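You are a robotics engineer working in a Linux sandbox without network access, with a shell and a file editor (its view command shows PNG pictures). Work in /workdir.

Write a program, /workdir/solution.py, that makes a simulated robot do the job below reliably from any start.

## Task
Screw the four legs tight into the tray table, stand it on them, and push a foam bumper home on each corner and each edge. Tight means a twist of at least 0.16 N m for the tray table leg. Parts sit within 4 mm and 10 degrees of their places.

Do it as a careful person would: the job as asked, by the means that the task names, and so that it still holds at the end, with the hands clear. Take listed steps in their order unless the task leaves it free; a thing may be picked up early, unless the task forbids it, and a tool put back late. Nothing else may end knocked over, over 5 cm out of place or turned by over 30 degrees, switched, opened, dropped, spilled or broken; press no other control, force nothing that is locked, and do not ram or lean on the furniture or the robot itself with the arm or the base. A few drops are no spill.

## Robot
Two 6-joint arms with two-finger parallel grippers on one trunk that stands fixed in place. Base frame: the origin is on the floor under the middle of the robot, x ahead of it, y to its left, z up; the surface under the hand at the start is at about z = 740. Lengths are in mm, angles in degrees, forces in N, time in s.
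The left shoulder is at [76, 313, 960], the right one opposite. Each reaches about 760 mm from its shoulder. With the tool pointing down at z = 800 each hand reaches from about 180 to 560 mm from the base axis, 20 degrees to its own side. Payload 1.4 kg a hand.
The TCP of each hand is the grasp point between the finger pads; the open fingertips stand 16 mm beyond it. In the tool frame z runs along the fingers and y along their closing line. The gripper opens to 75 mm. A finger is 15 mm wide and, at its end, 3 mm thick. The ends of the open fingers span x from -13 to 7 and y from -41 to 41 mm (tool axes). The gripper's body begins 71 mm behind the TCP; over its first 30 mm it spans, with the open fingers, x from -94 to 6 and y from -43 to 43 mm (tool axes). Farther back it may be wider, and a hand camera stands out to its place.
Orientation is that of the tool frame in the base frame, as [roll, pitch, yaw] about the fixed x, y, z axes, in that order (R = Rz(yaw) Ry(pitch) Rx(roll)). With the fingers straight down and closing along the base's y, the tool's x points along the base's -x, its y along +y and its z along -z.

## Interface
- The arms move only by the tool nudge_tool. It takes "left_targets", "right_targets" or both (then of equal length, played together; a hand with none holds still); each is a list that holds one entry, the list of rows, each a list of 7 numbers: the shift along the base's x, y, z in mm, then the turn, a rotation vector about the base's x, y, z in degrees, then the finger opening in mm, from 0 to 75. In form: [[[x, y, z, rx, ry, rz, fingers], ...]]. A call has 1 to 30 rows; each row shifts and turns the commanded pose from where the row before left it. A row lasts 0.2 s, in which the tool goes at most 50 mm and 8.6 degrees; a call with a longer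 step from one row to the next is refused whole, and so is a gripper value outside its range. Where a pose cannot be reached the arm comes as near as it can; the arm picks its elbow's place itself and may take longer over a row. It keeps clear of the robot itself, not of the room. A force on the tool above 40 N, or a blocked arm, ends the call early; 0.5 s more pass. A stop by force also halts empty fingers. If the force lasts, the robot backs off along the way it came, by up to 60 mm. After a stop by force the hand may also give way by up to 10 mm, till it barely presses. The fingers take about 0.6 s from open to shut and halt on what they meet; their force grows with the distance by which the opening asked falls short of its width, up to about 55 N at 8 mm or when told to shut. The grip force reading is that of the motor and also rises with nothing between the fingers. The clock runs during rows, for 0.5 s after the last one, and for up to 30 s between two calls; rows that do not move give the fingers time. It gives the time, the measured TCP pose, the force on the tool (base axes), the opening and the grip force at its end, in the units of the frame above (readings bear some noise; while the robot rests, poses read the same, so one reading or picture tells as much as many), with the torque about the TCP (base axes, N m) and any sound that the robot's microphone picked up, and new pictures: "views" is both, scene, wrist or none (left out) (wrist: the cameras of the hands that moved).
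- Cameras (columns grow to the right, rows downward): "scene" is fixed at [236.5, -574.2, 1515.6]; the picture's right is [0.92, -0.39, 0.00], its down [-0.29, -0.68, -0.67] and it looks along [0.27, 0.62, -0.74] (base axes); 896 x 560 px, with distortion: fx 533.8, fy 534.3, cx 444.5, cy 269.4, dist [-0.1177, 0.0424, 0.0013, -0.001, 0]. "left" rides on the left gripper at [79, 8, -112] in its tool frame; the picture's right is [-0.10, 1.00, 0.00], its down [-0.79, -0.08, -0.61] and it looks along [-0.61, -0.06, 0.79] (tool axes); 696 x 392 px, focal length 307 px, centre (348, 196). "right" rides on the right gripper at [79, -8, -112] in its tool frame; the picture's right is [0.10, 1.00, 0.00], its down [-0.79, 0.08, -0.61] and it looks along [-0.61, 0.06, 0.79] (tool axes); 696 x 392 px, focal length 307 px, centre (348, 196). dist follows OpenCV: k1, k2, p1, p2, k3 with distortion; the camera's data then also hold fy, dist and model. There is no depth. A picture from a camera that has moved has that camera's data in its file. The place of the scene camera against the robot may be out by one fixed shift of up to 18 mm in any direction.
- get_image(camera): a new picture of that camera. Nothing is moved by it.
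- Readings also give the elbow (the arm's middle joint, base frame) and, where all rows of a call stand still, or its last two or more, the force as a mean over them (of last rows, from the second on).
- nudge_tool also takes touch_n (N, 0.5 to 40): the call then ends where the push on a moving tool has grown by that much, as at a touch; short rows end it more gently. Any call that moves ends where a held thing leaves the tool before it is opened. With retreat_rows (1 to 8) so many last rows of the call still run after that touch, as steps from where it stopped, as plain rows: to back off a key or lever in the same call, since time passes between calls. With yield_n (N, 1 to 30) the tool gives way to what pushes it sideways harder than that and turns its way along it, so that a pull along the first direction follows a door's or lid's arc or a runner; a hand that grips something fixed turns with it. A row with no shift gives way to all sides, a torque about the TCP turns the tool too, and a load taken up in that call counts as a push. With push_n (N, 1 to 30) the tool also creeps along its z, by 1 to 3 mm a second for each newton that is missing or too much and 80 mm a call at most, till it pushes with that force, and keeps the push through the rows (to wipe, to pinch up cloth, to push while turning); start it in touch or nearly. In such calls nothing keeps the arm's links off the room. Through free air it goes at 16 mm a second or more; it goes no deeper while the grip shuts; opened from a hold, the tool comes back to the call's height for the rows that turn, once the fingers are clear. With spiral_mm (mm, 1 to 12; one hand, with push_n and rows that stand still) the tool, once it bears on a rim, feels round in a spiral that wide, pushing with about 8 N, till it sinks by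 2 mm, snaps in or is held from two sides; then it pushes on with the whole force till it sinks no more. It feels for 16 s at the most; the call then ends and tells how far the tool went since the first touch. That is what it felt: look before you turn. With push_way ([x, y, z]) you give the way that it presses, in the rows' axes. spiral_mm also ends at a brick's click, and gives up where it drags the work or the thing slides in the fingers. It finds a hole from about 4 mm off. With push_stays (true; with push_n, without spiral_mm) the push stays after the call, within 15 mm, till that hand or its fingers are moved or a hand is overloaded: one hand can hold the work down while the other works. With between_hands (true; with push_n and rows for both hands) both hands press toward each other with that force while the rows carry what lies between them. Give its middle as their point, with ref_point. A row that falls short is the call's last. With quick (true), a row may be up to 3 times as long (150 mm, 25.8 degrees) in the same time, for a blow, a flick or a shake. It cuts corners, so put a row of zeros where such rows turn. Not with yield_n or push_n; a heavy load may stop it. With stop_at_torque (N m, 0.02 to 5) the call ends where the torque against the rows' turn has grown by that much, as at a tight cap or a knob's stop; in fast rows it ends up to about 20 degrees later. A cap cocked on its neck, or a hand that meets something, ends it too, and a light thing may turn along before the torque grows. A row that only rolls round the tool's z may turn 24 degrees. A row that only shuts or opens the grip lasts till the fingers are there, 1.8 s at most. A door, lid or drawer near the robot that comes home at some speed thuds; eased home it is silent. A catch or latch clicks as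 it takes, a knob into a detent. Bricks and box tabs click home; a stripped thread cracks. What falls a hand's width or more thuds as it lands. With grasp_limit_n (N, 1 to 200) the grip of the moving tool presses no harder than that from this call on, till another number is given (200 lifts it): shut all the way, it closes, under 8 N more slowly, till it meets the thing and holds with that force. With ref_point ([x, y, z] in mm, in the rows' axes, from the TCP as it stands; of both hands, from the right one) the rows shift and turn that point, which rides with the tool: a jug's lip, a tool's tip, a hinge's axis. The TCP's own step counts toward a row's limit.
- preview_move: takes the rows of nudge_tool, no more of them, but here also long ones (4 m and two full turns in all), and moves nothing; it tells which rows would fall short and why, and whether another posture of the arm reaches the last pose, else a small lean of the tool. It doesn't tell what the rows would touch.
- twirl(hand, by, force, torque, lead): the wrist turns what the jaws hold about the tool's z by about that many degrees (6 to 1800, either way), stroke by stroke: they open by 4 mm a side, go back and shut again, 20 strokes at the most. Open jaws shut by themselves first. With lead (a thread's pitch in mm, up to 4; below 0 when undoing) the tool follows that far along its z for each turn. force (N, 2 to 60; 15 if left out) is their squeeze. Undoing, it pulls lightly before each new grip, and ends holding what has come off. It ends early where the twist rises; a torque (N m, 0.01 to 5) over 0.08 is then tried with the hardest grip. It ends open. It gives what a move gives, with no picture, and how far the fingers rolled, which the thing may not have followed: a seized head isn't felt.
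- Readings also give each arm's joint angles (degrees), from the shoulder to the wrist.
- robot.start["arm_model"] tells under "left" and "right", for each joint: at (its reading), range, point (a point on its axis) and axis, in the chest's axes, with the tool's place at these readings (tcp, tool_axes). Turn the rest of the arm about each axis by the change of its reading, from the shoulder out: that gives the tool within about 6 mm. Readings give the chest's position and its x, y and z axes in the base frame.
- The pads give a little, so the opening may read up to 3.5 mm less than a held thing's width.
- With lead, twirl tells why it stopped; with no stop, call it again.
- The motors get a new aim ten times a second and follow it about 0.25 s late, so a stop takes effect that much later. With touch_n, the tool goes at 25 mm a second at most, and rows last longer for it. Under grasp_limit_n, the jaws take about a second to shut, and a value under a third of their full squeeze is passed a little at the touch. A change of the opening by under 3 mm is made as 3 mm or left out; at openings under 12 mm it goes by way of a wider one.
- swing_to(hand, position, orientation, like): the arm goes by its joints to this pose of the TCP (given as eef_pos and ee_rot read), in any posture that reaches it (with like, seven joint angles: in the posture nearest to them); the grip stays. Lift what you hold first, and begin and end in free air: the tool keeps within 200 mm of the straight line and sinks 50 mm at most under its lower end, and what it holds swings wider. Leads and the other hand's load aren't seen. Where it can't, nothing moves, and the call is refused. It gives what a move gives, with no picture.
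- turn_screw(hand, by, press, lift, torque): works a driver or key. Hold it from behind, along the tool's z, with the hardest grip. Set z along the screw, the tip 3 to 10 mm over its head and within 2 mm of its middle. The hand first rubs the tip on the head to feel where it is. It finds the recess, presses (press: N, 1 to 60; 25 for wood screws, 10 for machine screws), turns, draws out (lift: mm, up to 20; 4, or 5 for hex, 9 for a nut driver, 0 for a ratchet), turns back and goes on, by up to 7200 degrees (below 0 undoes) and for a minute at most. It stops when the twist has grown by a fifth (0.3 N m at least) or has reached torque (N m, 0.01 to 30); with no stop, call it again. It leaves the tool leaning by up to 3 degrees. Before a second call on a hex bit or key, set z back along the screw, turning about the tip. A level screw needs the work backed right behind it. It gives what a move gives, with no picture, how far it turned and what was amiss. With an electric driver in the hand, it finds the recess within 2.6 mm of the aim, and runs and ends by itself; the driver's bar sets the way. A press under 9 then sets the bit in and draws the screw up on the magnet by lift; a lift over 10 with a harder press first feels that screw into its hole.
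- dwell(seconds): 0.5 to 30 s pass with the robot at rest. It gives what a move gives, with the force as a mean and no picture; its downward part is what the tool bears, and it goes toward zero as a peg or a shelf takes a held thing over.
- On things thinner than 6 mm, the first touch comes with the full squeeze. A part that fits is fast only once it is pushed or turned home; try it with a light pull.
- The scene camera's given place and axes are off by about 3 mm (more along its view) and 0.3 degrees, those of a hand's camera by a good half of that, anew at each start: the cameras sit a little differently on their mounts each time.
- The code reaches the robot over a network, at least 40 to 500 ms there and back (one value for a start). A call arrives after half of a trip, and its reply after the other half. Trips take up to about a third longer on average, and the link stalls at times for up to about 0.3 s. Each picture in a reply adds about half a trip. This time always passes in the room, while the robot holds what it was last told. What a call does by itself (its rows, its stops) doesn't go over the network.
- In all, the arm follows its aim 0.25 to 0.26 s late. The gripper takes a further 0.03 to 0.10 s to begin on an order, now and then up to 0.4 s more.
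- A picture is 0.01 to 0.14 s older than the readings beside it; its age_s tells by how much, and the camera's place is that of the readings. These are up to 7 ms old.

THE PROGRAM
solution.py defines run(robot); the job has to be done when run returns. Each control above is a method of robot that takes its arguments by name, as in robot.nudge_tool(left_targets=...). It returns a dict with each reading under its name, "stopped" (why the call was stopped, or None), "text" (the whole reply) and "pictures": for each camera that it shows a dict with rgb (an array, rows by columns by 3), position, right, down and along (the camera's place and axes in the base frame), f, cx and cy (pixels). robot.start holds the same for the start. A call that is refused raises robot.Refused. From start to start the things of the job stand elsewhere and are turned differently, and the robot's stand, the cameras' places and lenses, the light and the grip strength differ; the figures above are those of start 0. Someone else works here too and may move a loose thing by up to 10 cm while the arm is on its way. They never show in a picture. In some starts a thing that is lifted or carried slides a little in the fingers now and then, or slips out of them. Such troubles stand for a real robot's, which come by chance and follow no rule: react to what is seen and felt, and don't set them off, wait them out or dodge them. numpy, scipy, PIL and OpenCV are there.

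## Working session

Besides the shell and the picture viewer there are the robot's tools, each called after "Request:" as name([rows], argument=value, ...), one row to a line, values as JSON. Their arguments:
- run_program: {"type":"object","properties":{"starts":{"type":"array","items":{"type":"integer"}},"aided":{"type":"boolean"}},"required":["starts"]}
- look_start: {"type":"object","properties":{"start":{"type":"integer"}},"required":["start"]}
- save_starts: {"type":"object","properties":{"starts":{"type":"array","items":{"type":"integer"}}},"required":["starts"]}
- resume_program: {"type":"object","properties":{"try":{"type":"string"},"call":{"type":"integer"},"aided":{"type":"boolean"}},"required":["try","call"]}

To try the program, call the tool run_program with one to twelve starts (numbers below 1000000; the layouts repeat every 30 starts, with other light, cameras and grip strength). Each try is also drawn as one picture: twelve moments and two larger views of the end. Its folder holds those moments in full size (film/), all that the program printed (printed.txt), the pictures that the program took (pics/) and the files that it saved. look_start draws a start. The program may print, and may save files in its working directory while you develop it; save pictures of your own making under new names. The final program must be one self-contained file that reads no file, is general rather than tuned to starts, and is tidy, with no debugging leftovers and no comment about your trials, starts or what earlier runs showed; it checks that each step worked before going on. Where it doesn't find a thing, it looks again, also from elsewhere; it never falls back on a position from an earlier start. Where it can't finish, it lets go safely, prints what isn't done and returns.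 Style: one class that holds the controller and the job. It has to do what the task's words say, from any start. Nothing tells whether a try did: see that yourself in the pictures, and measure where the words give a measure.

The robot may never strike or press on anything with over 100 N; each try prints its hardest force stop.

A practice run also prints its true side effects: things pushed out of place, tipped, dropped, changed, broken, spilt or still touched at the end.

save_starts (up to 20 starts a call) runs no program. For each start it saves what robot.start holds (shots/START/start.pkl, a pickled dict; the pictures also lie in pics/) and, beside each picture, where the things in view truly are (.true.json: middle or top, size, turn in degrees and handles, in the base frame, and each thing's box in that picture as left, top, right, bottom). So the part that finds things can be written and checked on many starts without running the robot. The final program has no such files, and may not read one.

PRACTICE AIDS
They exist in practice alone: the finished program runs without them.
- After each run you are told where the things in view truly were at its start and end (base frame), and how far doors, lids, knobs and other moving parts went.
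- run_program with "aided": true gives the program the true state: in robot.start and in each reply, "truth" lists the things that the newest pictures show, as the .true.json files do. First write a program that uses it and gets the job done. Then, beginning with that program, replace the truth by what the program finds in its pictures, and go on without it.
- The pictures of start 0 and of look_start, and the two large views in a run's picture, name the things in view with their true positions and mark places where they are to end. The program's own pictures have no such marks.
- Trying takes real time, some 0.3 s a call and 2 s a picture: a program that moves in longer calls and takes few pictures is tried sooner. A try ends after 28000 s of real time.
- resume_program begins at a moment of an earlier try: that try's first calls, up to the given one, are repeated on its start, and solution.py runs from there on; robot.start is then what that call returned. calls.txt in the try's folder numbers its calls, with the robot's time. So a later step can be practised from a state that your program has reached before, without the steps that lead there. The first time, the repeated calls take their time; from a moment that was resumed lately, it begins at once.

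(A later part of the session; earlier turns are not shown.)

```bash
cd /workdir; cat src/e_motion.py
```

```text
    # ------------------------------------------------------------------------------------ moving

    def read(self, reply):
        for hand, arm in self.arms.items():
            joints, finer = from_readings(hand, reply[hand + "_joint angles"]), solve(hand, read_pose(reply, hand))
            joints = finer if np.abs(finer - joints).max() < 0.4 else joints
            arm.width = reply[hand + "_grip_width"]
            if np.abs(joints - arm.joints).max() + np.abs(arm.command - joints - arm.lag).max() > 0.02:
                self.set_joints(hand, joints, arm.command - joints)

    def take_over(self, hand):
        """Commands the arm to where it is, so that its command is known again."""
        arm = self.arms[hand]
        arm.command = arm.aim = np.clip(arm.joints, LOWEST, HIGHEST)
        arm.load, arm.way, arm.lag, arm.placed = np.zeros(6), np.zeros(6), np.zeros(6), None
        pose = tool(hand, arm.command)
        angles = Rotation.from_matrix(pose[:3, :3]).as_euler("xyz", degrees=True)
        try:
            self.read(self.robot.swing_to(hand=hand, position=pose[:3, 3].tolist(),
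                                          orientation=angles.tolist(),
                                          like=to_readings(hand, arm.command)))
        except self.robot.Refused:
            pass

    def rows_for(self, tracks, hold, stretch=1):
        """Turns tracks of aims and loads into rows that make up for friction and the slow wrist."""
        commands = {}
        for hand, track in tracks.items():
            arm = self.arms[hand]
            track = np.concatenate([track, track[-1:].repeat(hold, 0)])
            steps = np.diff(track, axis=0)[:, :6]
            lead = np.concatenate([(steps[:-1] + steps[1:]) / 2, np.zeros((1, 6))]) * LEAD_ROWS
            commands[hand] = [arm.command]
            for point, step, ahead in zip(track[1:], steps, lead):
                arm.way = np.where(np.abs(step) > 0.01, np.sign(step), arm.way)
                commands[hand].append(np.clip(
                    point[:6] + point[6:] + ahead + arm.bias + arm.way * arm.friction, LOWEST, HIGHEST))
            arm.aim, arm.load, arm.command = track[-1, :6], track[-1, 6:], commands[hand][-1]
        for _ in range(6):
            poses = {hand: tool(hand, np.array(joints)) for hand, joints in commands.items()}
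            rows = {hand: difference(pose[1:], pose[:-1]) for hand, pose in poses.items()}
            too_long = np.any([(length(row[:, :3]) > 49 * stretch) | (length(row[:, 3:]) > 8.5 * stretch)
                               for row in rows.values()], 0)
            if not too_long.any():
                break
            for joints in commands.values():
                for i in np.flatnonzero(too_long)[::-1]:
                    joints.insert(i + 1, (joints[i] + joints[i + 1]) / 2)
        return {hand: np.c_[row, np.full(len(row), self.arms[hand].opening)] for hand, row in rows.items()}

    def send(self, rows, **options):
        """Plays rows; after a stop, takes the arms over where they are.  Tells why it stopped."""
        count = len(next(iter(rows.values())))
        for first in range(0, count, 30):
            targets = {hand + "_targets": [row[first:first + 30].tolist()] for hand, row in rows.items()}
            self.reply = self.robot.nudge_tool(**targets, **options)
            self.read(self.reply)
            if self.reply["stopped"]:
                reply = self.reply
                for hand in rows:
                    self.take_over(hand)
                return reply["stopped"]
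        return None

    def drive(self, paths, pace=1.0, hold=1, loads=None, fingers=(None, None), at_once=False,
              least=1e-3, **options):
        """Moves arms together through joint angles.

        Loads are command offsets that make forces; fingers are openings for before and after;
        least is the least number of rows for each step.  At once means in one call: an arm that
        ends a call under a heavy load counts as blocked.
        """
        points = {}
        for hand, path in paths.items():
            arm, path = self.arms[hand], np.reshape(path, (-1, 6))
            load = np.broadcast_to(0 if loads is None else loads[hand], path.shape)
            start = np.r_[arm.joints if loads is None else arm.aim, arm.load]
            points[hand] = np.vstack([start, np.c_[path, load]])
            arm.opening = arm.opening if fingers[0] is None else float(fingers[0])
        rows_needed = least
        for hand, track in points.items():
            poses = tool(hand, track[:, :6] + track[:, 6:])
            steps = difference(poses[1:], poses[:-1])
            rows_needed = np.maximum(rows_needed, np.max(
                [length(steps[:, :3]) / 38, length(steps[:, 3:]) / 6.5,
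                 np.abs(np.diff(track, axis=0)).max(1) / 7], 0) / pace)
        clock = np.r_[0, np.cumsum(rows_needed)]
        if at_once:
            clock *= min(1, 22.9 / clock[-1])
        parts, is_quick = int(np.ceil(clock[-1] / 23)), bool(pace > 1.1)
        before = {hand: self.arms[hand].joints for hand in paths}
        for part in range(parts):
            count = int(np.ceil(clock[-1] / parts * 1.1 + min(clock[-1], 1.5) - 0.3)) or 1
            speeds = np.minimum(np.minimum(np.arange(count) + 1, count - np.arange(count)), 2.5)
            times = (part + np.r_[0, np.cumsum(speeds)] / speeds.sum()) * clock[-1] / parts
            tracks = {hand: np.transpose([np.interp(times, clock, column) for column in track.T])
                      for hand, track in points.items()}
            rows = self.rows_for(tracks, hold if part == parts - 1 else 0, 3 if is_quick else 1)
            for hand in paths:
                if part == 0 and fingers[0] is not None:
                    rows[hand] = np.vstack([self.finger_row(hand, fingers[0]), rows[hand]])
                if part == parts - 1 and fingers[1] is not None:
                    rows[hand] = np.vstack([rows[hand], self.finger_row(hand, fingers[1])])
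            stopped = self.send(rows, **options, **({"quick": True} if is_quick else {}))
            if stopped:
                raise RuntimeError(f"a move was stopped: {stopped}")
        if loads is None and hold >= 2 and fingers[1] is None:
            for hand in paths:
                self.learn_friction(hand, before[hand])

    def learn_friction(self, hand, before):
        arm = self.arms[hand]
        miss = np.clip(arm.aim - arm.joints, -0.8, 0.8) * (np.abs(arm.aim - before) > 0.05)
        arm.bias = np.clip(arm.bias + 0.55 * miss, -2.5, 2.5)
        arm.friction = np.clip(arm.friction + 0.3 * miss * arm.way, 0.4 * FRICTION, 1.8 * FRICTION)

    def settle(self, hand, pose, tolerances, tries=3):
        """Corrects the tool till it is within these tolerances of a pose; gives the share that it misses by."""
        arm = self.arms[hand]
        for attempt in range(tries + 1):
            miss = np.abs(difference(pose, self.place(hand)) / tolerances).max()
            if miss < 1 or attempt == tries:
                return miss
            goal = self.joints_for(hand, pose, arm.lag)
            worth_it = np.abs(goal - arm.joints) > np.array([0.2, 0.12, 0.12, 0.3, 0.3, 0.5])
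            before = arm.joints
            self.send(self.rows_for({hand: np.c_[[np.where(worth_it, before, arm.aim),
                                                  np.where(worth_it, goal, arm.aim)], np.zeros((2, 6))]}, 2))
            self.learn_friction(hand, np.where(worth_it, before, arm.aim))

    def glide(self, hand, poses, pace=0.4, hold=2, **options):
        """Moves the tool straight to a pose, or through several."""
        if poses.ndim == 2:
            poses = straight(self.place(hand), poses, 4)
        self.drive({hand: self.joint_path(hand, poses)}, pace, hold, **options)

    def joint_path(self, hand, poses, loads=0.0):
        """The readings along a way, with the backlash that each joint's direction brings."""
        arm = self.arms[hand]
        steps = np.diff(self.joints_for(hand, np.concatenate([[self.place(hand)], poses])), axis=0)
        ways = np.where(np.abs(steps) > 0.02, np.sign(steps), arm.way)
        return self.joints_for(hand, poses, ways * arm.friction + loads)

    def exert(self, moves, pace=0.4, hold=1, **options):
        """Moves tools together; moves gives each hand's poses, and the forces and moments to exert there."""
        paths, loads = {}, {}
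        for hand, (poses, forces, *moments) in moves.items():
            frames = chain(hand, self.joints_for(hand, poses))
            twisting = sum((joint_axes(frames) * moment[..., None, :]).sum(-1) for moment in moments)
            loads[hand] = (torques(frames, frames[:, 6, :3, 3], forces) + twisting) / STIFFNESS
            paths[hand] = self.joint_path(hand, poses, loads[hand])
        self.drive(paths, pace, hold, loads, **options)

    def relax(self, *hands):
        """Takes the strain out of arms that press on something."""
        for hand in hands:
            self.arms[hand].way = np.zeros(6)
        self.drive({hand: self.arms[hand].joints for hand in hands})

    def finger_row(self, hand, opening):
        self.arms[hand].opening = float(opening)
        return np.array([[0] * 6 + [opening]], float)

    def grip(self, hand, opening, **options):
        """Sets the fingers and gives the width that they come to."""
        self.send({hand: self.finger_row(hand, opening)}, **options)
        return self.arms[hand].width

    def pictures(self, *hands):
        self.send({hand: self.finger_row(hand, self.arms[hand].opening) for hand in hands}, views="wrist")
        return [self.view_of(hand, self.reply["pictures"][hand]) for hand in hands]

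    def look(self, hand):
        """Takes a picture and tells how well it bears out each thing."""
        return self.absorb(self.pictures(hand)[0])

    # ---------------------------------------------------------------------------------- planning

    def riders(self, name):
        """All things that move with this hand or thing."""
        return [rider for child, thing in self.things.items() if thing.parent == name
                for rider in [child] + self.riders(child)]

    def spheres_of(self, names, frame=None):
        """The spheres that cover these things, in the frame of a hand, a thing or the base."""
        return np.concatenate([np.zeros((0, 4))] + [
            placed_spheres(inverse(self.place(frame)) @ self.place(name),
                           SHAPES[self.things[name].kind].spheres) for name in names])

    def spheres_now(self, hand):
        return arm_spheres(self.arm_now(hand)[0], self.arms[hand].width)

    def gap_from(self, names, spheres):
        """The least distance of each set of spheres from these things."""
        flat, gaps = spheres.reshape(-1, 4), [np.full(spheres.shape[:-1], 99.0)]
        low, high = (flat[:, :3] - flat[:, 3:]).min(0), (flat[:, :3] + flat[:, 3:]).max(0)
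        for name in names:
            pose = self.place(name)
            for part in SHAPES[self.things[name].kind].solids:
                middle = (pose @ part.frame)[:3, 3]
                if length(middle - np.clip(middle, low, high)) < length(part.half) + 40:
                    gaps.append(gap_to(part, pose, spheres))
        return np.min(gaps, (0, -1))

    def clearance(self, spheres, ignore=(), floor=True):
        """The least distance of each set of spheres from the things, the desk and the robot's stand."""
        gaps = [gap_to(part, np.eye(4), spheres) for part in ROBOT_SOLIDS]
        if floor:
            board = np.abs(spheres[..., :2] - self.place("board")[:2, 3])
            level = np.where((board < BOARD_HALF + 3 + spheres[..., 3:]).all(-1), BOARD_TOP, DESK)
            gaps.append(spheres[..., 2] - spheres[..., 3] - level)
        names = [name for name in self.things if name not in ignore]
        return np.minimum(np.min(gaps, (0, -1)), self.gap_from(names, spheres))

    def spheres_at(self, hand, joints, opening):
        spheres = arm_spheres(self.frames(hand, joints), opening)
        spheres[..., 3] += np.clip(spheres[..., 3] - 6, 0, 4)
        return spheres

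    def arm_clearance(self, hand, joints, opening, ignore=(), other=True):
        """The clearance of an arm at these readings; what it holds isn't counted."""
        spheres = self.spheres_at(hand, joints, opening)
        gaps = self.clearance(spheres, list(ignore) + self.riders(hand))
        if other:
            gaps = np.minimum(gaps, between(spheres[..., ::2, :], self.spheres_now(OTHER[hand])[::2]) - 25)
        return gaps

    def way_clearance(self, hand, joints):
        """The clearance of an arm and of what it holds, at each of these readings."""
        arm, riders = self.arms[hand], self.riders(hand)
        gaps = self.arm_clearance(hand, joints, max(arm.width, arm.opening))
        if riders:
            spheres = placed_spheres(self.frames(hand, joints)[..., 6, :, :], self.spheres_of(riders, hand))
            gaps = np.minimum(gaps, self.clearance(spheres, riders))
            gaps = np.minimum(gaps, between(spheres, self.spheres_now(OTHER[hand])[::2]) - 15)
        return gaps

    def route(self, hand, goal):
        """A path of joint angles to the goal that keeps clear of everything, or None."""
        start = self.arms[hand].joints
        ends = np.array([start, goal])
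        end_gaps, poses = self.way_clearance(hand, ends), self.frames(hand, ends)[:, 6]

        def raised(end, height, back=0):
            shares = np.array([1, 0.75, 0.5])
            options = self.joints_for(hand, shift(0, 0, height * shares) @ poses[end] @ shift(0, 0, -back * shares))
            fine = slack(options) > -25
            return np.clip(options[np.argmax(fine)], LOWEST + 2, HIGHEST - 2) if fine.any() else ends[end]

        detours = [[]] + [[raised(0, first), raised(1, second)] for first, second in
                          ((40, 40), (100, 40), (40, 100), (100, 100), (170, 170))]
        for count in range(120):
            lifts = self.random.uniform(-20, (140, 70), (2, 2)).clip(0)
            middle = (start + goal) / 2 + self.random.normal([0, -20, -10, 0, 0, 0], [15, 15, 15, 15, 15, 30])
            detours.append([raised(0, *lifts[0]), *[np.clip(middle, LOWEST + 5, HIGHEST - 5)] * (count % 2),
                            raised(1, *lifts[1])])
        best, least = None, -8
        for detour in detours:
            path = subdivided(np.array([start, *detour, goal]), 2.5)
            run = np.r_[0, np.cumsum(length(np.diff(tool(hand, path)[:, :3, 3], axis=0)))]
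            needed = np.minimum(22, np.minimum(end_gaps[0] - 2 + run / 6, end_gaps[1] - 2 + (run[-1] - run) / 6))
            spare = (self.way_clearance(hand, path) - needed).min()
            if spare > least:
                best, least = path[1:], spare
            if spare >= 0:
                break
        return best

    def travel(self, hand, goal, hold=1):
        """Takes an arm to these joint angles, moving the other one out of the way if need be."""
        other = OTHER[hand]
        may_move = not self.arms[other].held
        if may_move and between(self.spheres_at(hand, goal, 50), self.spheres_now(other)) < 90:
            self.park(other)
        path = self.route(hand, goal)
        if path is None and may_move:
            self.park(other)
            path = self.route(hand, goal)
        if path is None:
            raise RuntimeError(f"the {hand} arm has no free way")
        self.drive({hand: path}, 1.0 if self.arms[hand].held else 1.4, hold)

    def is_parked(self, hand):
        return np.abs(self.arms[hand].joints - PARKED * MIRROR[hand]).max() < 6

    def park(self, hand):
        if not self.is_parked(hand):
            path = self.route(hand, PARKED * MIRROR[hand])
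            if path is None:
                raise RuntimeError(f"the {hand} arm has no free way back")
            self.drive({hand: path}, 1.4, hold=0)

    def rate(self, hand, poses):
        """The joint angles for sequences of poses, and how awkward each is: infinite if out of reach."""
        rough = solve(hand, inverse(self.footing(hand)) @ poses) - self.arms[hand].errors[ZERO]
        room = slack(rough).min(-1)
        cost = (np.maximum(9 - room, 0) ** 2 / 20 + (np.abs(rough[..., 4]).max(-1) / 70) ** 4
                + (np.abs(rough[..., 5]).max(-1) / 130) ** 2)
        return rough, np.where(room > 2.5, cost, np.inf)

    def feasible(self, hand, poses, costs, opening, ignore=(), margin=2.5, enough=40, carried=None):
        """The costs of sequences of poses, with awkwardness and closeness added; the cheapest only.

        Carried gives things that move along, and their motion at each pose of the sequence.
        """
        costs, checked = costs + self.rate(hand, poses)[1], np.full(len(poses), np.inf)
        order = np.argsort(costs)[:min(3000, np.isfinite(costs).sum())]
        batch = max(20, 500 // poses.shape[1])
        for first in range(0, len(order), batch):
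            chosen = order[first:first + batch]
            spheres = self.spheres_at(hand, self.joints_for(hand, poses[chosen]), opening)
            gaps = self.clearance(spheres, [*ignore, *self.riders(hand), *(carried[0] if carried else ())])
            if carried:
                gaps = np.minimum(gaps, self.gap_from(carried[0], placed_spheres(inverse(carried[1]), spheres)))
            gaps = gaps.min(-1)
            checked[chosen] = np.where(gaps > margin, costs[chosen] + 4 / np.maximum(gaps, 1), np.inf)
            if np.isfinite(checked).sum() >= enough:
                break
        return checked

    # ----------------------------------------------------------------------------------- finding

    def survey(self):
        """Looks over the desk from several sides, finds all things and calibrates the arms."""
        for hand in HANDS:
            self.take_over(hand)
            self.arms[hand].opening = 0.0
        views = []
        for joints in SURVEY:
            self.drive({hand: joints * MIRROR[hand] for hand in HANDS}, hold=2)
            views += self.pictures(*HANDS)
        if not self.search("board", views):
            raise RuntimeError("the work board was not found")
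        for name in PARTS[:1] + ["leaflet"] + PARTS[1:]:
            self.search(name, views)
        self.revisit(views, list(self.things))
        self.views = views
```

```bash
cd /workdir; cat src/d_estimate.py
```

```text
class Assembler:
    """The estimate of the scene, the control of the arms, and the job."""

    def __init__(self, robot):
        self.robot = robot
        self.arms, self.things, self.views, self.done = {}, {}, [], set()
        self.random = np.random.default_rng(0)
        self.cov = np.diag(np.tile(ERROR_SPREAD, 2) ** 2)
        for i, hand in enumerate(HANDS):
            start, picture = robot.start, robot.start["pictures"][hand]
            grip, camera = read_pose(start, hand), shift(*picture["position"])
            camera[:3, :3] = Rotation.from_matrix(np.transpose(
                [picture["right"], picture["down"], picture["along"]])).as_matrix()
            joints = from_readings(hand, start[hand + "_joint angles"])
            self.arms[hand] = SimpleNamespace(
                errors=ERROR_MEAN.copy(), block=slice(36 * i, 36 * i + 36),
                lens=inverse(grip) @ camera, reference=board_colour(picture["rgb"]),
                size=picture["rgb"].shape[:2], focal=picture["f"],
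                centre=np.array([picture["cx"], picture["cy"]]) - 0.5, joints=joints, lag=np.zeros(6),
                command=joints, aim=joints, load=np.zeros(6), way=np.zeros(6), bias=np.zeros(6),
                friction=FRICTION.copy(), opening=75.0, width=start[hand + "_grip_width"],
                held=None, placed=None)

    # ------------------------------------------------------------------------------- the estimate

    def joint_error(self, hand, joints, lag):
        errors = self.arms[hand].errors
        return (errors[ZERO] + errors[DRIFT] + errors[SAG] * own_weight(chain(hand, joints))
                + errors[PLAY] * np.clip(lag / (0.8 * FRICTION), -1, 1) - FLEX * lag)

    def footing(self, hand):
        return shift(*BASE[hand]) @ motion(self.arms[hand].errors[FOOT]) @ shift(*-BASE[hand])

    def frames(self, hand, joints, lag=0.0):
        """Where the links truly are at these readings."""
        return self.footing(hand) @ chain(hand, joints + self.joint_error(hand, joints, lag))

    def joints_for(self, hand, poses, lag=0.0):
        """The readings at which the tool truly has these poses."""
        true = solve(hand, inverse(self.footing(hand)) @ poses)
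        return true - self.joint_error(hand, true - self.arms[hand].errors[ZERO], lag)

    def arm_now(self, hand):
        arm = self.arms[hand]
        if arm.placed is None:
            frames = self.frames(hand, arm.joints, arm.lag)
            axes = joint_axes(frames)
            screws = np.c_[np.cross(frames[:6, :3, 3], axes) * RAD, axes].T
            arm.placed = frames, np.hstack([
                screws, screws * own_weight(chain(hand, arm.joints)),
                screws * np.clip(arm.lag / (0.8 * FRICTION), -1, 1), screws,
                adjoint(shift(*BASE[hand])), np.zeros((6, 6))])
        return arm.placed

    def place(self, name):
        """The pose of a hand or a thing in the base frame."""
        if name is None:
            return np.eye(4)
        if name in HANDS:
            return self.arm_now(name)[0][6]
        return self.place(self.things[name].parent) @ self.things[name].pose

    def twist(self, name):
        """How a hand or a thing moves with each number of the filter's state."""
        if name in self.things:
            matrix = self.twist(self.things[name].parent)
            matrix[:, self.things[name].block] += adjoint(self.place(name))
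            return matrix
        matrix = np.zeros((6, len(self.cov)))
        if name in HANDS:
            matrix[:, self.arms[name].block] = self.arm_now(name)[1]
        return matrix

    def camera(self, hand):
        arm = self.arms[hand]
        return self.place(hand) @ arm.lens @ motion(arm.errors[MOUNT])

    def set_joints(self, hand, joints, lag):
        """Takes new readings; the further the arm has moved, the less of its drift is known."""
        arm = self.arms[hand]
        kept = np.exp(-np.abs(joints - arm.joints).max() / 30 - 0.02)
        index = np.arange(len(self.cov))[arm.block][DRIFT]
        self.cov[index] *= kept
        self.cov[:, index] *= kept
        self.cov[index, index] += (1 - kept ** 2) * ERROR_SPREAD[DRIFT] ** 2
        arm.errors[DRIFT] *= kept
        arm.joints, arm.lag, arm.placed = joints, lag, None

    def correct(self, step):
        for arm in self.arms.values():
            arm.errors, arm.placed = arm.errors + step[arm.block], None
        for thing in self.things.values():
            thing.pose = thing.pose @ motion(step[thing.block])

    def observe(self, rows, residuals, spread):
        """A measurement that is linear in the filter's state."""
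        noise = np.diag(np.broadcast_to(spread, len(rows)) ** 2)
        gain = self.cov @ rows.T @ np.linalg.inv(rows @ self.cov @ rows.T + noise)
        self.cov = self.cov - gain @ rows @ self.cov
        self.correct(gain @ residuals)

    def snapshot(self):
        return (self.cov.copy(), {hand: arm.errors.copy() for hand, arm in self.arms.items()},
                {name: SimpleNamespace(**vars(thing)) for name, thing in self.things.items()})

    def restore(self, snapshot):
        self.cov = snapshot[0].copy()
        for hand, arm in self.arms.items():
            arm.errors, arm.placed = snapshot[1][hand].copy(), None
        self.things = {name: SimpleNamespace(**vars(thing)) for name, thing in snapshot[2].items()}

    def put(self, name, pose, spread):
        """Takes a thing to be at this pose, whatever was believed before."""
        if name not in self.things:
            size = len(self.cov)
            self.cov = np.pad(self.cov, (0, 6))
            self.things[name] = SimpleNamespace(kind=name.rstrip(" 1234"), block=slice(size, size + 6))
        thing = self.things[name]
        thing.pose, thing.parent, thing.seat, thing.lost = pose, None, None, False
        self.cov[thing.block] = self.cov[:, thing.block] = 0
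        self.loosen(name, spread)

    def loosen(self, name, spread, frame=None):
        """Allows for a thing having moved: along and about the axes of a frame or of the base."""
        pose, index = self.place(name), self.things[name].block
        mixing = adjoint(inverse(pose) @ (shift(*pose[:3, 3]) if frame is None else frame)) * spread
        self.cov[index, index] += mixing @ mixing.T

    def attach(self, name, parent):
        """From now on the thing moves with this hand or thing, or stays where it is."""
        thing, pose = self.things[name], self.place(name)
        change = np.eye(len(self.cov))
        change[thing.block] += adjoint(inverse(pose)) @ (self.twist(thing.parent) - self.twist(parent))
        self.cov = change @ self.cov @ change.T
        thing.pose, thing.parent = inverse(self.place(parent)) @ pose, parent

    def constrain(self, name, parent, frame, twist, spread):
        """The thing lies by this twist, in the frame's axes, from where it is believed to be."""
        known = np.isfinite(spread)
        rows = adjoint(inverse(frame)) @ (self.twist(name) - self.twist(parent))
        self.observe(rows[known], np.asarray(twist)[known], np.asarray(spread)[known])

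    def ground(self, points, but=None):
        """The height of the desk, the board or the flat tray under each point."""
        local = carry(inverse(self.place("board")), points)
        level = np.where((np.abs(local[..., :2]) < BOARD_HALF).all(-1), BOARD_TOP, DESK)
        if "tray" in self.things and but != "tray" and abs(self.place("tray")[2, 2]) > 0.99:
            local, top = carry(inverse(self.place("tray")), points), self.place("tray")[2, 3] + TRAY_HALF[2]
            level = np.where((np.abs(local[..., :2]) < TRAY_HALF[:2] - 2).all(-1)
                             & (points[..., 2] > top - 8), top, level)
        return level

    def lowest(self, name):
        """The point of a thing, with what is fixed to it, that is nearest to the ground; its height."""
        points = np.concatenate([carry(self.place(part), SHAPES[self.things[part].kind].samples[:, 0])
                                 for part in [name] + self.riders(name)])
        heights = points[:, 2] - self.ground(points, name)
        return points[np.argmin(heights)], heights.min()

    def touches_ground(self, name, spread=0.4):
        point, height = self.lowest(name)
        if abs(height) < 12:
            self.constrain(name, None, shift(*point), -height * np.r_[Z, 0, 0, 0],
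                           [np.inf, np.inf, spread, np.inf, np.inf, np.inf])

    def stands_upright(self, name):
        """The thing rests on the ground with its z axis upward or downward."""
        pose = self.place(name)
        self.constrain(name, None, shift(*pose[:3, 3]),
                       np.r_[0, 0, 0, aligning(pose[:3, 2] * np.sign(pose[2, 2]), Z)],
                       [np.inf, np.inf, np.inf, 0.15, 0.15, np.inf])
        self.touches_ground(name, 0.25)

    # ------------------------------------------------------------------------------------ seeing

    def view_of(self, hand, picture):
        arm = self.arms[hand]
        rgb = picture["rgb"].astype(np.float32)
        colours = classify(rgb, arm.reference)
        colours[gripper_mask(hand, arm.width, colours.shape)] = HIDDEN
        shades = np.dstack([rgb[..., 0] - rgb[..., 1], rgb[..., 2] - rgb[..., 1], 0.35 * rgb[..., 1]])
        return SimpleNamespace(hand=hand, joints=arm.joints, lag=arm.lag, colours=colours,
                               shades=shades, light=rgb[..., 1].copy(), focal=arm.focal, centre=arm.centre,
                               spheres=self.spheres_now(OTHER[hand]))

    def cast(self, view, pixels):
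        """What each pixel should show: the thing's name, the colour and the depth."""
        camera = self.camera(view.hand)
        directions = rays(view, camera, pixels)
        depths = np.full(len(pixels), np.inf)
        names, colours = np.full(len(pixels), "", object), np.full(len(pixels), PLAIN)
        for name, thing in self.things.items():
            eye = inverse(self.place(name)) @ camera
            local = rays(view, eye, pixels)
            for piece in SHAPES[thing.kind].pieces:
                if piece.planes is not None and self.is_known(name):
                    depth = entry_depth(piece, eye[:3, 3], local)
                    nearer = depth < depths
                    depths[nearer], names[nearer], colours[nearer] = depth[nearer], name, piece.colour
        offsets = view.spheres[:, :3] - camera[:3, 3]
        along = unit(directions) @ offsets.T
        covered = ((length(offsets) ** 2 - along ** 2 < (view.spheres[:, 3] + 6) ** 2) & (along > 0)
                   & (along < (depths * length(directions))[:, None])).any(1)
        names[covered], colours[covered] = "", HIDDEN
        return names, colours, depths

    def outlines(self, view, names):
        """The parts of the things' outlines that nothing hides and that stand out in colour."""
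        camera = self.camera(view.hand)
        whole = {name: silhouette(view, camera, SHAPES[self.things[name].kind], self.place(name))
                 for name in names}
        probes = [project(view, camera, carry(self.place(name), points))[:, None]
                  + normals[:, None] * np.array([[-1.5], [1.5], [4.0]])
                  for name, (points, normals, _, _) in whole.items()]
        if not probes:
            return {}
        shown, colours, _ = (found.reshape(-1, 3) for found in
                             self.cast(view, np.concatenate(probes).reshape(-1, 2)))
        outlines, first = {}, 0
        for name, parts in whole.items():
            rows, colour = slice(first, first + len(parts[0])), parts[2]
            first = rows.stop
            keep = ((shown[rows, 0] == name) & (colours[rows, 0] == colour)
                    & BORDERS[colour[:, None], colours[rows, 1:]].all(1))
            if keep.sum() > 2:
                outlines[name] = [part[keep] for part in (*parts, colours[rows, 1])]
        return outlines

    def fit(self, view, names):
        """Updates the filter with these things' outlines; tells how well each was borne out."""
        arm, total, widest = self.arms[view.hand], np.zeros(len(self.cov)), np.inf
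        for share in (1, 0.6, 0.35, 0.2, 0.1, 0, 0):
            if share and widest < 3.5:
                continue
            if widest > 5:
                outlines = self.outlines(view, names)
            camera, camera_twist = self.camera(view.hand), self.twist(view.hand)
            camera_twist[:, arm.block][:, MOUNT] = adjoint(camera)
            information, pull = np.zeros_like(self.cov), np.zeros_like(total)
            support, widest = {}, 0
            for name, (points, normals, colours, spans, beyond) in outlines.items():
                world = carry(self.place(name), points)
                pixels, depth = project(view, camera, world), (world - camera[:3, 3]) @ camera[:3, 2]
                slope = np.c_[view.focal * normals, -((pixels - view.centre) * normals).sum(1)]
                slope = slope @ camera[:3, :3].T / np.maximum(depth, 10)[:, None]
                rows = np.c_[slope, np.cross(world, slope) * RAD]
                relative = self.twist(name) - camera_twist
                spread = np.sqrt(np.abs((rows @ (relative @ self.cov @ relative.T) * rows).sum(1)))
                reach = 2.6 + share * np.minimum(2.5 * spread, 36)
                distance, found = find_edges(view, pixels, normals, colours, beyond, reach)
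                weights = (found * spans / (1 + spans.sum() / 400) / 12
                           / (0.12 + ((reach - 2.6) / 3) ** 2) / (1 + (3.5 * distance / reach) ** 2))
                weights *= 0.03 if name == "leaflet" and len(names) > 1 else 1
                information += relative.T @ (rows.T * weights @ rows) @ relative
                pull += relative.T @ (rows.T @ (weights * distance))
                support[name] = agreement(normals, spans, found & (np.abs(distance) < 1.6))
                widest = max(widest, reach.max())
            system = np.eye(len(total)) + self.cov @ information
            step = np.linalg.solve(system, self.cov @ (pull + information @ total)) - total
            self.correct(step)
            total += step
        self.cov = np.linalg.solve(system, self.cov)
        self.cov = (self.cov + self.cov.T) / 2
        return support

    def revisit(self, views, names):
        """Fits things in earlier views."""
        now = {hand: (arm.joints, arm.lag) for hand, arm in self.arms.items()}
        supports = []
        for view in views:
            self.set_joints(view.hand, view.joints, view.lag)
            supports.append(self.fit(view, names))
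        for hand in HANDS:
            self.set_joints(hand, *now[hand])
        return supports

    def unexplained(self, view):
        """The view with what known things account for blanked, its camera, and their depths."""
        arm, (rows, columns) = self.arms[view.hand], view.colours.shape
        now = arm.joints, arm.lag
        arm.joints, arm.lag, arm.placed = view.joints, view.lag, None
        pixels = np.stack(grid(np.arange(1.5, rows, 4), np.arange(1.5, columns, 4))[::-1], -1)
        names, expected, depths = (found.reshape(-1, columns // 4) for found in self.cast(view, pixels))
        camera = self.camera(view.hand)
        (arm.joints, arm.lag), arm.placed = now, None

        def covering(mask):
            return ndimage.binary_dilation(mask).repeat(4, 0).repeat(4, 1)[:rows, :columns]

        colours = view.colours.copy()
        if self.is_known("tray") and self.is_known("leaflet"):
            colours[(colours == WOOD) & ~covering((names == "tray") | (names == "leaflet"))] = LEG_WOOD
        for colour in (FOAM, LEG_WOOD, DARK):
            colours[covering(expected == colour) & (colours == colour)] = HIDDEN
        if not self.is_known("leaflet"):
            colours[covering(names == "tray")] = PLAIN
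        colours[covering(expected == HIDDEN)] = HIDDEN
        colours[covering(names == "leaflet") & (colours == FOAM)] = PLAIN
        depths = np.where(names == "board", 9999, np.minimum(depths, 9999)).astype(np.float32)
        return SimpleNamespace(colours=colours, depths=depths, camera=camera, light=view.light,
                               focal=view.focal, centre=view.centre)

    def is_known(self, name):
        thing = self.things.get(name)
        return bool(thing) and not thing.lost and (thing.parent != "tray" or self.is_known("tray"))

    def levels(self):
        """The heights on which a loose thing may lie."""
        if self.is_known("tray"):
            return [BOARD_TOP, self.place("tray")[2, 3] + TRAY_HALF[2]]
        return [BOARD_TOP]

    def search(self, name, views, rests=None):
        """Looks for a thing among what the views show and no known thing accounts for."""
        kind = SHAPES[name.rstrip(" 1234")]
        if name in self.things:
            self.things[name].lost = True
        blanked = [self.unexplained(view) for view in views]
        yaws = {"board": [0], "leaflet": [-30, -15, 0, 15, 30]}.get(name, np.arange(0, 360, 15))
        starts = []
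        for level in self.levels():
            for rest in kind.rests if rests is None else rests:
                height = level + rest[2, 3]
                spots = seeds(blanked, kind, height)
                if level > BOARD_TOP:
                    local = carry(inverse(self.place("tray")), spots)
                    spots = spots[(np.abs(local[:, :2]) < TRAY_HALF[:2]).all(1)]
                turns = spin(2, [0] if name.startswith("leg") and abs(rest[2, 2]) > 0.9 else yaws)
                starts.append((shift(*spots.T)[:, None] @ turns @ shift(0, 0, -rest[2, 3]) @ rest)
                              .reshape(-1, 4, 4))
        spread = np.array([min(kind.spacing / 2, 10)] * 2 + [0, 0, 0, 2 if name == "board" else 6])
        if kind.spacing < 20:
            spread[2:5] = (2.5, 4, 4) if name.startswith("leg") else (1, 1, 1)
        starts = np.concatenate(starts)
        if not len(starts):
            return False
        before, best, most = self.snapshot(), None, -np.inf
        for pose, score in zip(*best_matches(blanked, kind, starts, spread, self.random)):
            if score < (0.4 if kind.spacing < 30 else 0.1):
                continue
            if name.startswith(("long", "short")):
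                pose = slot_turned_right(blanked, pose, kind.solids[0].half[0])
            self.put(name, pose, spread + [1, 1, 0.4, 0.15, 0.15, 0] if name != "board" else (15, 20, 0, 0, 0, 2))
            if name.startswith("leg") and abs(pose[2, 2]) > 0.9:
                self.stands_upright(name)
            elif name.startswith("leg"):
                self.loosen(name, (0, 0, 8, 0, 0, 0), pose)
            nearest = [views[i] for i in np.argsort([-match([view], kind, pose)[0] for view in blanked])]
            self.revisit(nearest[:3], [name])
            if name in PARTS:
                self.touches_ground(name)
            supports = [support[name] for support in self.revisit(nearest, [name]) if name in support]
            evidence = sum(found.pixels * (found.share + found.worst - 0.8) for found in supports)
            self.note(name, score, evidence, supports)
            if evidence > most:
                best, most = self.snapshot(), evidence
            self.restore(before)
        if most > 40:
            self.restore(best)
        return most > 40

    def note(self, *a):
        pass

    def absorb(self, view):
        """Brings the estimate up to date with a new view, allowing for things that have moved."""
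        self.views = self.views[-9:] + [view]
        names = [name for name in self.things if self.is_known(name)]
        before = self.snapshot()
        support = self.fit(view, names)
        doubtful = [name for name, found in support.items()
                    if name != "board" and found.pixels > 40
                    and (found.share < 0.15 if name == "leaflet" else found.worst < 0.45)]
        failed = []
        for _ in range(2 if doubtful else 0):
            self.restore(before)
            for name in set(doubtful) - set(failed):
                free = self.things[name].seat is None
                self.loosen(name, (7, 7, 2, 2, 2, 5) if free else (2, 2, 2, 1, 1, 1))
            second = self.fit(view, [name for name in names if name not in failed])
            support.update(second)
            if failed:
                break
            failed = [name for name in doubtful if name not in second or second[name].worst < 0.55]
            if not failed:
                break
        for name in set(doubtful) - set(failed):
            if name in PARTS and self.things[name].parent is None:
                self.touches_ground(name)
        for name in failed:
            thing = self.things[name]
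            if thing.parent is None and support[name].pixels > 80 and support[name].share < 0.5:
                thing.lost = True
        return support
```

```bash
cd /workdir; cat src/f_handling.py src/i_bumpers.py
```

```text
    def viewpoint(self, hand, points, ignore, away=170, facing=None, unlike=None):
        """Joint angles from which the hand's camera sees these points well, and their cost."""
        arm, middle, count = self.arms[hand], points.mean(0), 5000
        spots = middle + self.random.uniform((-260, -260, 30), (200, 260, 280), (count, 3))
        yaw, lean, side, roll = self.random.uniform((-25, -5, -30, -110), (25, 60, 30, 110), (count, 4)).T
        poses = shift(*spots.T) @ pointing_down(heading(spots - BASE[hand]) + yaw, lean, side) @ spin(2, roll)
        joints, costs = self.rate(hand, poses[:, None])
        joints, costs, cameras = (part[np.isfinite(costs)] for part in (joints[:, 0], costs, poses @ arm.lens))
        mask = gripper_mask(hand, arm.opening, arm.size)
        mask[:12] = mask[:, :20] = mask[:, -20:] = True
        shown = sample(mask.astype(np.uint8), project(arm, cameras, points), smooth=False, border=1) == 0
        eyes = cameras[:, :3, 3]
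        costs = costs / 4 + np.abs(length(eyes - middle) - away) / 60 + np.abs(joints - arm.joints).max(1) / 60
        if facing is not None:
            costs += 8 * np.maximum(0.72 - unit(eyes - middle) @ facing, 0)
        if unlike is not None:
            costs += 8 * np.maximum(unit(eyes - middle) @ unit(unlike - middle) - 0.75, 0)
        best = np.argsort(costs - 12 * shown.mean(1))[:80]
        if not len(best):
            return None, np.inf
        spheres = self.spheres_of([name for name in self.things if name not in ignore])
        sight = points - eyes[best, None]
        offsets = spheres[:, :3] - eyes[best, None]
        along = np.clip(unit(sight) @ np.swapaxes(offsets, 1, 2), 0, length(sight)[..., None] - 8)
        misses = length(offsets[:, None] - along[..., None] * unit(sight)[:, :, None]) - spheres[:, 3] + 3
        costs = costs[best] + 12 * (1 - (shown[best] & (misses.min(2) > 0)).mean(1))
        costs[self.arm_clearance(hand, joints[best], arm.opening, other=False) < 28] = np.inf
        return joints[best[np.argmin(costs)]], costs.min()

    def look_at(self, points, ignore, hands=HANDS, **wishes):
        """Looks at some points with whichever free hand sees them best."""
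        options = {hand: self.viewpoint(hand, points, ignore, **wishes)
                   for hand in hands if not self.arms[hand].held}
        hand = min(options, key=lambda hand: options[hand][1])
        if not np.isfinite(options[hand][1]):
            raise RuntimeError("no place to look from")
        self.travel(hand, options[hand][0], hold=2)
        return self.look(hand)

    def inspect(self, name, **wishes):
        """Looks at a thing; tells whether it is where it was believed to be."""
        points = carry(self.place(name), SHAPES[self.things[name].kind].probes[:14])
        return self.is_seen(name, self.look_at(points, [name] + self.riders(name), **wishes))

    def is_seen(self, name, support):
        return name in support and support[name].share > 0.62 and support[name].worst > 0.45

    def find(self, name):
        """Looks for a thing that isn't where it was: near its last place, then all over the desk."""
        last, views = self.place(name)[:3, 3] * [1, 1, 0] + BOARD_TOP * Z, self.views[-1:]
        self.put(name, shift(*last - 100 * Z), np.ones(6))
        self.things[name].lost = True
        board = self.place("board")[:3, 3]
        spots = [last, last] + sorted((board + [x, y, 0] for x in (-80, 150) for y in (330, 0, -330)),
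                                      key=lambda spot: length(spot - last))
        for spot in spots:
            eye = self.camera(views[-1].hand)[:3, 3] if views else None
            self.look_at(spot + block((-110, 0, 110), (-110, 0, 110), [15]), [name], away=300, unlike=eye)
            views.append(self.views[-1])
            if len(views) > 1 and self.search(name, views) and self.inspect(name):
                return
        self.things[name].lost = True
        raise RuntimeError(f"the {name} was not found")

    def confirm(self, name, **wishes):
        """Makes sure of where a thing is."""
        if self.things[name].lost or not self.inspect(name, **wishes) and not self.inspect(name):
            self.find(name)

    # ---------------------------------------------------------------------------------- handling

    def resting_places(self, name, rests, room):
        """Poses in which a thing could be put down on the board or the tray, with room round it."""
        kind, board = SHAPES[self.things[name].kind], self.place("board")
        spots = carry(board, block(np.arange(-150, 151, 25), np.arange(-400, 401, 25), [50]))
        spots[:, 2] = self.ground(spots)
        poses = (shift(*spots.T)[:, None] @ rests).reshape(-1, 4, 4)
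        spheres = placed_spheres(poses, kind.spheres[::2])
        rim = (spheres[:, :, None, :3] + 26 * block((-1, 1), (-1, 1), [0])).reshape(len(poses), -1, 3)
        is_level = np.abs(self.ground(rim * [1, 1, 0] + 999 * Z) - spots[:, 2:].repeat(len(rests), 0)) < 1
        studs = np.c_[carry(self.place("tray"), STUDS), np.full(4, 8)]
        gaps = np.minimum(self.clearance(spheres, [name, "tray"], floor=False), between(spheres, studs))
        return poses[is_level.all(1) & (gaps > room)]

    def off_the_ground(self, name, grasps, opening):
        """How far each grasp has to be drawn back for the hand to stay off the ground."""
        poses = self.place(name) @ grasps
        spheres = placed_spheres(poses, hand_spheres(opening))
        lowest = (spheres[..., 2] - spheres[..., 3] - self.ground(spheres[..., :3])).min(-1)
        return np.maximum(2.6 - lowest, 0) / np.maximum(-poses[:, 2, 2], 0.05)

    def plan_move(self, name, hands, grasps, costs, opening, targets, target_costs):
        """The best hand, grasp and target for moving a thing, or None."""
        best, least = None, np.inf
        for hand in hands if len(targets) else ():
            variety = self.random.uniform(0, 8, len(grasps))
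            picks = self.feasible(hand, (self.place(name) @ grasps)[:, None] @ WITHDRAWING, costs + variety,
                                  opening, [name], margin=1.5, enough=250) - variety
            fine = np.flatnonzero(np.isfinite(picks))
            if not len(fine):
                continue
            grasp, target = self.random.choice(fine, 30000), self.random.integers(len(targets), size=30000)
            poses = targets[target] @ grasps[grasp]
            poses = np.concatenate([poses[:, None] @ WITHDRAWING, shift(0, 0, 30) @ poses[:, None]], 1)
            totals = self.feasible(hand, poses, picks[grasp] + target_costs[target], opening, [name], 1.5)
            i = np.argmin(totals)
            if totals[i] < least:
                least = totals[i]
                best = SimpleNamespace(hand=hand, grasp=grasps[grasp[i]], target=targets[target[i]], cost=least)
        return best

    def reach(self, hand, name, grasp, opening, back=WITHDRAWING[1]):
        """Brings the open fingers round a thing; the grasp is given in the thing's frame."""
        self.arms[hand].opening = opening
        before = self.place(name) @ grasp
        self.travel(hand, self.joints_for(hand, before @ back), hold=2)
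        support = self.look(hand)
        if name in support and support[name].share < 0.45 and self.things[name].seat is None:
            self.things[name].lost = True
        if self.things[name].lost:
            raise RuntimeError(f"the {name} is not where it was")
        pose = self.place(name) @ grasp
        miss = difference(pose, before)
        if length(miss[:3]) > 9 or length(miss[3:]) > 10:
            raise RuntimeError(f"the {name} has moved")
        self.glide(hand, straight(pose @ back, pose, 4), 0.5)

    def clasp(self, hand, name, width, squeeze=200):
        """Shuts the fingers on a thing that is this wide."""
        give = 16 if name in BUMPERS else 5
        if not -give < self.grip(hand, 0, grasp_limit_n=squeeze) - width < 3:
            self.release(hand, width + 20)
            self.loosen(name, (6, 6, 1, 2, 2, 6))
            raise RuntimeError(f"the {hand} hand missed the {name}")
        self.arms[hand].held = name

    def pick_up(self, hand, name, grasp, opening, width, squeeze=200):
        """Grips a thing and lifts it."""
        self.reach(hand, name, grasp, opening)
        if name in BUMPERS:
            self.settle(hand, self.place(name) @ grasp, (4, 4, 1.1, 3, 3, 3))
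        self.clasp(hand, name, width, squeeze)
        self.attach(name, hand)
        self.loosen(name, (0.7, 3, 0.7, 4, 1, 4), self.place(hand))
        self.constrain(name, hand, self.place(hand), difference(np.eye(4), self.things[name].pose @ grasp),
                       [np.inf, 0.3, np.inf, 0.3, np.inf, 0.3])
        self.glide(hand, shift(0, 0, 35) @ self.place(hand), 0.5)

    def holding(self, hand, pose):
        """The pose of the tool that gives the thing in it this pose."""
        return pose @ inverse(self.things[self.arms[hand].held].pose)

    def check_hold(self, hand):
        """Looks at what the hand holds, which may have slid in the fingers."""
        name = self.arms[hand].held
        self.loosen(name, (0.5, 0.1, 0.5, 0.1, 0.7, 0.1), self.place(hand))
        self.look(hand)
        if self.arms[hand].width < 3:
            raise RuntimeError(f"the {name} slipped out of the fingers")

    def set_down(self, hand, target, opening):
        """Puts down what the hand holds."""
        name = self.arms[hand].held
        self.travel(hand, self.joints_for(hand, self.holding(hand, shift(0, 0, 25) @ target)), hold=2)
        if name in LEGS:
            self.check_hold(hand)
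        self.glide(hand, self.holding(hand, shift(0, 0, np.array([12, 5, 0, -2.5])) @ target), 0.3)
        self.attach(name, None)
        self.loosen(name, (1.5, 1.5, 2, 3, 3, 3))
        self.release(hand, opening)
        if abs(target[2, 2]) > 0.99:
            self.stands_upright(name)
        else:
            self.touches_ground(name)

    def release(self, hand, opening, back=WITHDRAWING[1]):
        """Opens the fingers and draws them back."""
        self.arms[hand].held = None
        self.glide(hand, self.place(hand) @ back, 0.7, hold=0, fingers=(opening, None))


    # ----------------------------------------------------------------------------------- bumpers

    def upright(self, name):
        """The half turn, if one is needed, that gives a bumper's frame an upward z axis."""
        return np.eye(4) if self.place(name)[2, 2] > 0 else FLIPPED[self.things[name].kind]

    def seat_frame(self, kind, index):
        return self.place("tray") @ SEATS[kind][index]

    def off_seat(self, name, index):
        """How a bumper lies from one of its places, in the axes of that place."""
        seat = self.seat_frame(self.things[name].kind, index)
        return difference(inverse(seat) @ self.place(name) @ self.upright(name), np.eye(4))

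    def wrist_load(self, hand, poses, forces):
        """The readings at these poses, and the commands that exert these forces there."""
        joints = self.joints_for(hand, poses)
        frames = chain(hand, joints)
        return joints, joints + torques(frames, frames[..., 6, :3, 3], forces) / STIFFNESS

    def seat_costs(self, hand, kind, index, ignore):
        """For each grasp on a bumper, how awkward it is to bring it to this place and push it on."""
        seat, (grasps, costs) = self.seat_frame(kind, index), BUMPER_GRASPS[kind]
        ways = np.stack([seat @ entry_way(kind, grasp)[0][[0, 1]] @ grasp for grasp in grasps])
        ways = np.concatenate([ways, (seat @ grasps)[:, None] @ WITHDRAWING], 1)
        joints, commands = self.wrist_load(hand, ways[:, 2], seat[:3, :3] @ INWARD[kind] * PUSHES[1])
        costs = costs + (length(commands - joints) / 40) ** 2 + np.maximum(-slack(commands), 0) / 2
        return self.feasible(hand, ways, np.where(slack(commands) > -8, costs, np.inf), 34, ignore, 0.5, 200)

    def pick_costs(self, hand, name, costs=0):
        """Adds to the cost of each grasp that of picking the bumper up with it."""
        grasps = self.place(name) @ self.upright(name) @ BUMPER_GRASPS[self.things[name].kind][0]
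        return self.feasible(hand, grasps[:, None] @ WITHDRAWING, costs, FOAM_OPENING, [name], 1.5, 200)

    def plan_hold(self, hand, name, index, grasp):
        """Where the other hand best presses on the table against a push on this place, or None."""
        kind, other, table, count = self.things[name].kind, OTHER[hand], self.place("tray"), 4000
        seat = self.seat_frame(kind, index)
        push = seat[:3, :3] @ INWARD[kind] * PUSHES[1]
        spots = carry(table, self.random.uniform((-120, -75, -6), (120, 75, -6), (count, 3)))
        yaw, lean, side, roll = self.random.uniform((-10, -25, -35, -110), (10, 50, 35, 110), (count, 4)).T
        poses = (shift(*spots.T) @ pointing_down(heading(spots - BASE[other]) + yaw, lean, side)
                 @ spin(2, roll) @ shift(-2, 0, -16))
        force, borne = -HOLD_DOWN * Z - COUNTER * push, TABLE_WEIGHT + HOLD_DOWN
        centre = (HOLD_DOWN * (spots - table[:3, 3]) + (1 - COUNTER) * push * (TABLE_HEIGHT - BOARD_TOP)) / borne
        room = (STUDS[0, :2] - np.abs(centre @ table[:3, :2])).min(1)
        centre += table[:3, 3]
        turning = (np.cross(seat[:3, 3] - centre, push) + np.cross(spots - centre, force))[:, 2]
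        joints, commands = self.wrist_load(other, poses, force)
        costs = ((turning / borne / 25) ** 2 + 20 / np.maximum(room, 1)
                 + (length((commands - joints)[:, 3:]) / 14) ** 2)
        costs[(room < 5) | (slack(commands) < 0) | (poses[:, 2, 2] > -0.7)] = np.inf
        costs = self.feasible(other, poses[:, None] @ WITHDRAWING, costs, 0, ["tray", name], enough=300)
        best = np.argsort(costs)[:min(300, np.isfinite(costs).sum())]
        if not len(best):
            return None
        seated, pushing = self.wrist_load(hand, seat @ grasp, push)
        own = np.vstack([seated, self.joints_for(hand, seat @ entry_way(kind, grasp)[0][:2] @ grasp)])
        gaps = between(self.spheres_at(other, joints[best], 0), self.spheres_at(hand, own, 34).reshape(-1, 4))
        overlaps = 10 - between(self.spheres_at(other, commands[best], 0), self.spheres_at(hand, pushing, 34))
        costs = np.where(gaps > 22, costs[best] + 30 / np.maximum(gaps, 1) + np.maximum(overlaps, 0) / 8, np.inf)
        return inverse(table) @ poses[best[np.argmin(costs)]] if np.isfinite(costs.min()) else None

    def plan_fitting(self, names, index):
        """The bumper, hand, grasp and hold on the table with which this place is best filled, or None."""
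        kind, options = self.things[names[0]].kind, []
        for hand in HANDS:
            at_seat = self.seat_costs(hand, kind, index, names)
            for name in names if np.isfinite(at_seat.min()) else ():
                costs = self.pick_costs(hand, name, at_seat)
                options += [(costs[i], name, hand, i) for i in np.argsort(costs)[:3] if np.isfinite(costs[i])]
        for cost, name, hand, i in sorted(options)[:5]:
            grasp = BUMPER_GRASPS[kind][0][i]
            hold = self.plan_hold(hand, name, index, grasp)
            if hold is not None:
                return SimpleNamespace(name=name, index=index, hand=hand, grasp=grasp, hold=hold, cost=cost)
        return None

    def places_on_top(self, name):
        """Poses in which a bumper could lie upright on the standing table."""
        table, kind = self.place("tray") @ spin(0, 180), SHAPES[self.things[name].kind]
        x, y, yaw = self.random.uniform((-130, -80, 0), (130, 80, 360), (3000, 3)).T
        poses = shift(x, y, TRAY_HALF[2] + FOAM_HALF) @ spin(2, yaw)
        spheres = placed_spheres(poses, kind.spheres)
        poses = table @ poses[(np.abs(spheres[..., :2]) < TRAY_HALF[:2] - FOAM_LIP - 22).all((1, 2))][:300]
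        others = [other for other in BUMPERS if other != name and self.things[other].seat is None]
        return poses[self.gap_from(others, placed_spheres(poses, kind.spheres)) > 25]

    def plan_passing(self, name, index):
        """How to lay a bumper on the table top so that it can be taken to this place from there, or None."""
        kind, poses, upright = self.things[name].kind, self.places_on_top(name), self.upright(name)
        (grasps, costs), wishes = BUMPER_GRASPS[kind], np.full(len(poses), np.inf)
        for hand in HANDS:
            at_seat = self.seat_costs(hand, kind, index, [name])
            best = np.argsort(at_seat)[:min(12, np.isfinite(at_seat).sum())]
            if len(best):
                picks = (poses[:, None] @ grasps[best]).reshape(-1, 1, 4, 4) @ WITHDRAWING
                totals = self.rate(hand, picks)[1].reshape(len(poses), -1) + at_seat[best]
                wishes = np.minimum(wishes, np.sort(totals)[:, :3].mean(1))
        fine = np.isfinite(wishes)
        return self.plan_move(name, HANDS, upright @ shift(0, 0, -12) @ grasps, costs, FOAM_OPENING,
                              poses[fine] @ upright, 2 * wishes[fine])

    def hold_table(self, hand, pose):
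        """Presses the shut fingers on the table top."""
        self.arms[hand].opening = 0.0
        poses = self.place("tray") @ pose @ shift(0, 0, np.array([-40, -25, -12, -4, 0, 0]))
        self.travel(hand, self.joints_for(hand, poses[0]), hold=0)
        self.exert({hand: (poses[1:], np.outer([0, 0, 0, 0, -STEADYING], Z))}, 0.5, least=np.array([1, 1, 1, 1, 2]))
        self.arms[hand].held = "tray"
        self.loosen("tray", (1, 1, 0, 0, 0, 0.4))

    def watch_bumper(self, hand, index, slide=1.0):
        """Looks at the bumper in the hand and at the table; tells how it lies from its place."""
        name = self.arms[hand].held
        self.loosen(name, (1, 0.3, 1, 1, 1.5, 1), self.place(hand))
        self.loosen("tray", slide * np.array([1, 1, 0, 0, 0, 0.4]))
        self.check_hold(hand)
        L("   off", self.off_seat(name, index), self.arms[hand].width, self.truth_near(self.place(name)[:3, 3], "bumper"), self.truth_near(self.place(name)[:3, 3], "top"), "tip", tip_height(self.upright(name) @ inverse(self.things[name].pose)))
        return self.off_seat(name, index)

    def fit_bumper(self, plan):
        """Picks a bumper up, brings its slot onto the rim and pushes it home."""
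        name, index, hand = plan.name, plan.index, plan.hand
        kind, upright = self.things[name].kind, self.upright(name)
        poses, forces = entry_way(kind, plan.grasp)

        def way():
            return self.holding(hand, self.seat_frame(kind, index) @ poses @ upright)

        self.pick_up(hand, name, upright @ plan.grasp, FOAM_OPENING, FOAM_WIDTH, 20)
        self.travel(hand, self.joints_for(hand, way()[0]))
        self.hold_table(OTHER[hand], plan.hold)
        for _ in range(3):
            self.glide(hand, way()[1], 0.35)
            self.show("before", hand)
            self.grip(hand, 0, grasp_limit_n=35)
            self.watch_bumper(hand, index)
            self.mark("entry")
            self.exert({hand: (way()[1:], forces[1:] @ self.seat_frame(kind, index)[:3, :3].T)}, 0.25, 2,
                       at_once=True, least=3.5)
            self.show("entered", hand)
            off = self.watch_bumper(hand, index)
            if abs(off[2]) < 2.5 and off[:2].min() > -21 and length(off[3:]) < 6:
                return self.push_home(hand, name, index, plan.hold)
        raise RuntimeError(f"the {name} didn't go onto the rim")

    def push_home(self, hand, name, index, hold):
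        """Pushes the bumper in the hand on, harder if need be, while the other hand bears against it."""
        kind, other, shares = self.things[name].kind, OTHER[hand], np.array([0, 1, 1, 1, 0, 0])
        for strength in PUSHES:
            seat, now = self.seat_frame(kind, index), self.place(hand)
            push = seat[:3, :3] @ INWARD[kind] * strength
            home = self.holding(hand, seat @ self.upright(name))
            moment = np.cross(carry(seat, FOAM_LIP * np.sign(INWARD[kind])[None])[0] - home[:3, 3], push) / 1000
            bearing = -np.outer([HOLD_DOWN] * 5 + [STEADYING], Z) - np.outer(shares, COUNTER * push)
            self.exert({hand: (np.array([now, now] + [home] * 4), np.outer(shares, push), np.outer(shares, moment)),
                        other: (np.array([self.place(other)] * 6), bearing)},
                       0.7, at_once=True, least=np.array([1, 7, 3, 4, 5, 1]))
            self.show("pushed", hand)
            self.show("holder", other)
            off = self.watch_bumper(hand, index, 3)
            if length(off[:3]) < 2.5:
                break
        self.attach(name, "tray")
        self.things[name].seat = index
        self.relax(hand)
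        self.release(hand, 38)
        self.release(other, 0)
        self.loosen(name, (1, 1, 0.5, 0.5, 0.5, 0.5))
        self.loosen("tray", (1.5, 1.5, 0, 0, 0, 0.6))
        support = self.look(hand)
        L("   end", self.off_seat(name, index), support.get(name), self.truth_near(self.place(name)[:3, 3], "bumper"))
        if not self.is_seen(name, support) or length(self.off_seat(name, index)[:3]) > 2.5:
            raise RuntimeError(f"the {name} isn't home")
        self.done.add(name)

    def next_bumper_step(self):
        """Fits the next bumper, corners first and far places first, or lays it where it can be taken from."""
        for kind in SEATS:
            names = [name for name in BUMPERS if self.things[name].kind == kind]
            loose = [name for name in names if self.things[name].seat is None]
            free = set(range(len(names))) - {self.things[name].seat for name in names}
            places = sorted(free, key=lambda index: -self.seat_frame(kind, index)[0, 3])
            for index in places:
                plan = self.plan_fitting(loose, index)
                if plan:
                    return self.fit_bumper(plan)
            for index in places:
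                for name in loose:
                    plan = self.plan_passing(name, index)
                    if plan:
                        self.pick_up(plan.hand, name, plan.grasp, FOAM_OPENING, FOAM_WIDTH, 12)
                        return self.set_down(plan.hand, plan.target, FOAM_OPENING)
        raise RuntimeError("no bumper can be brought to its place")
```

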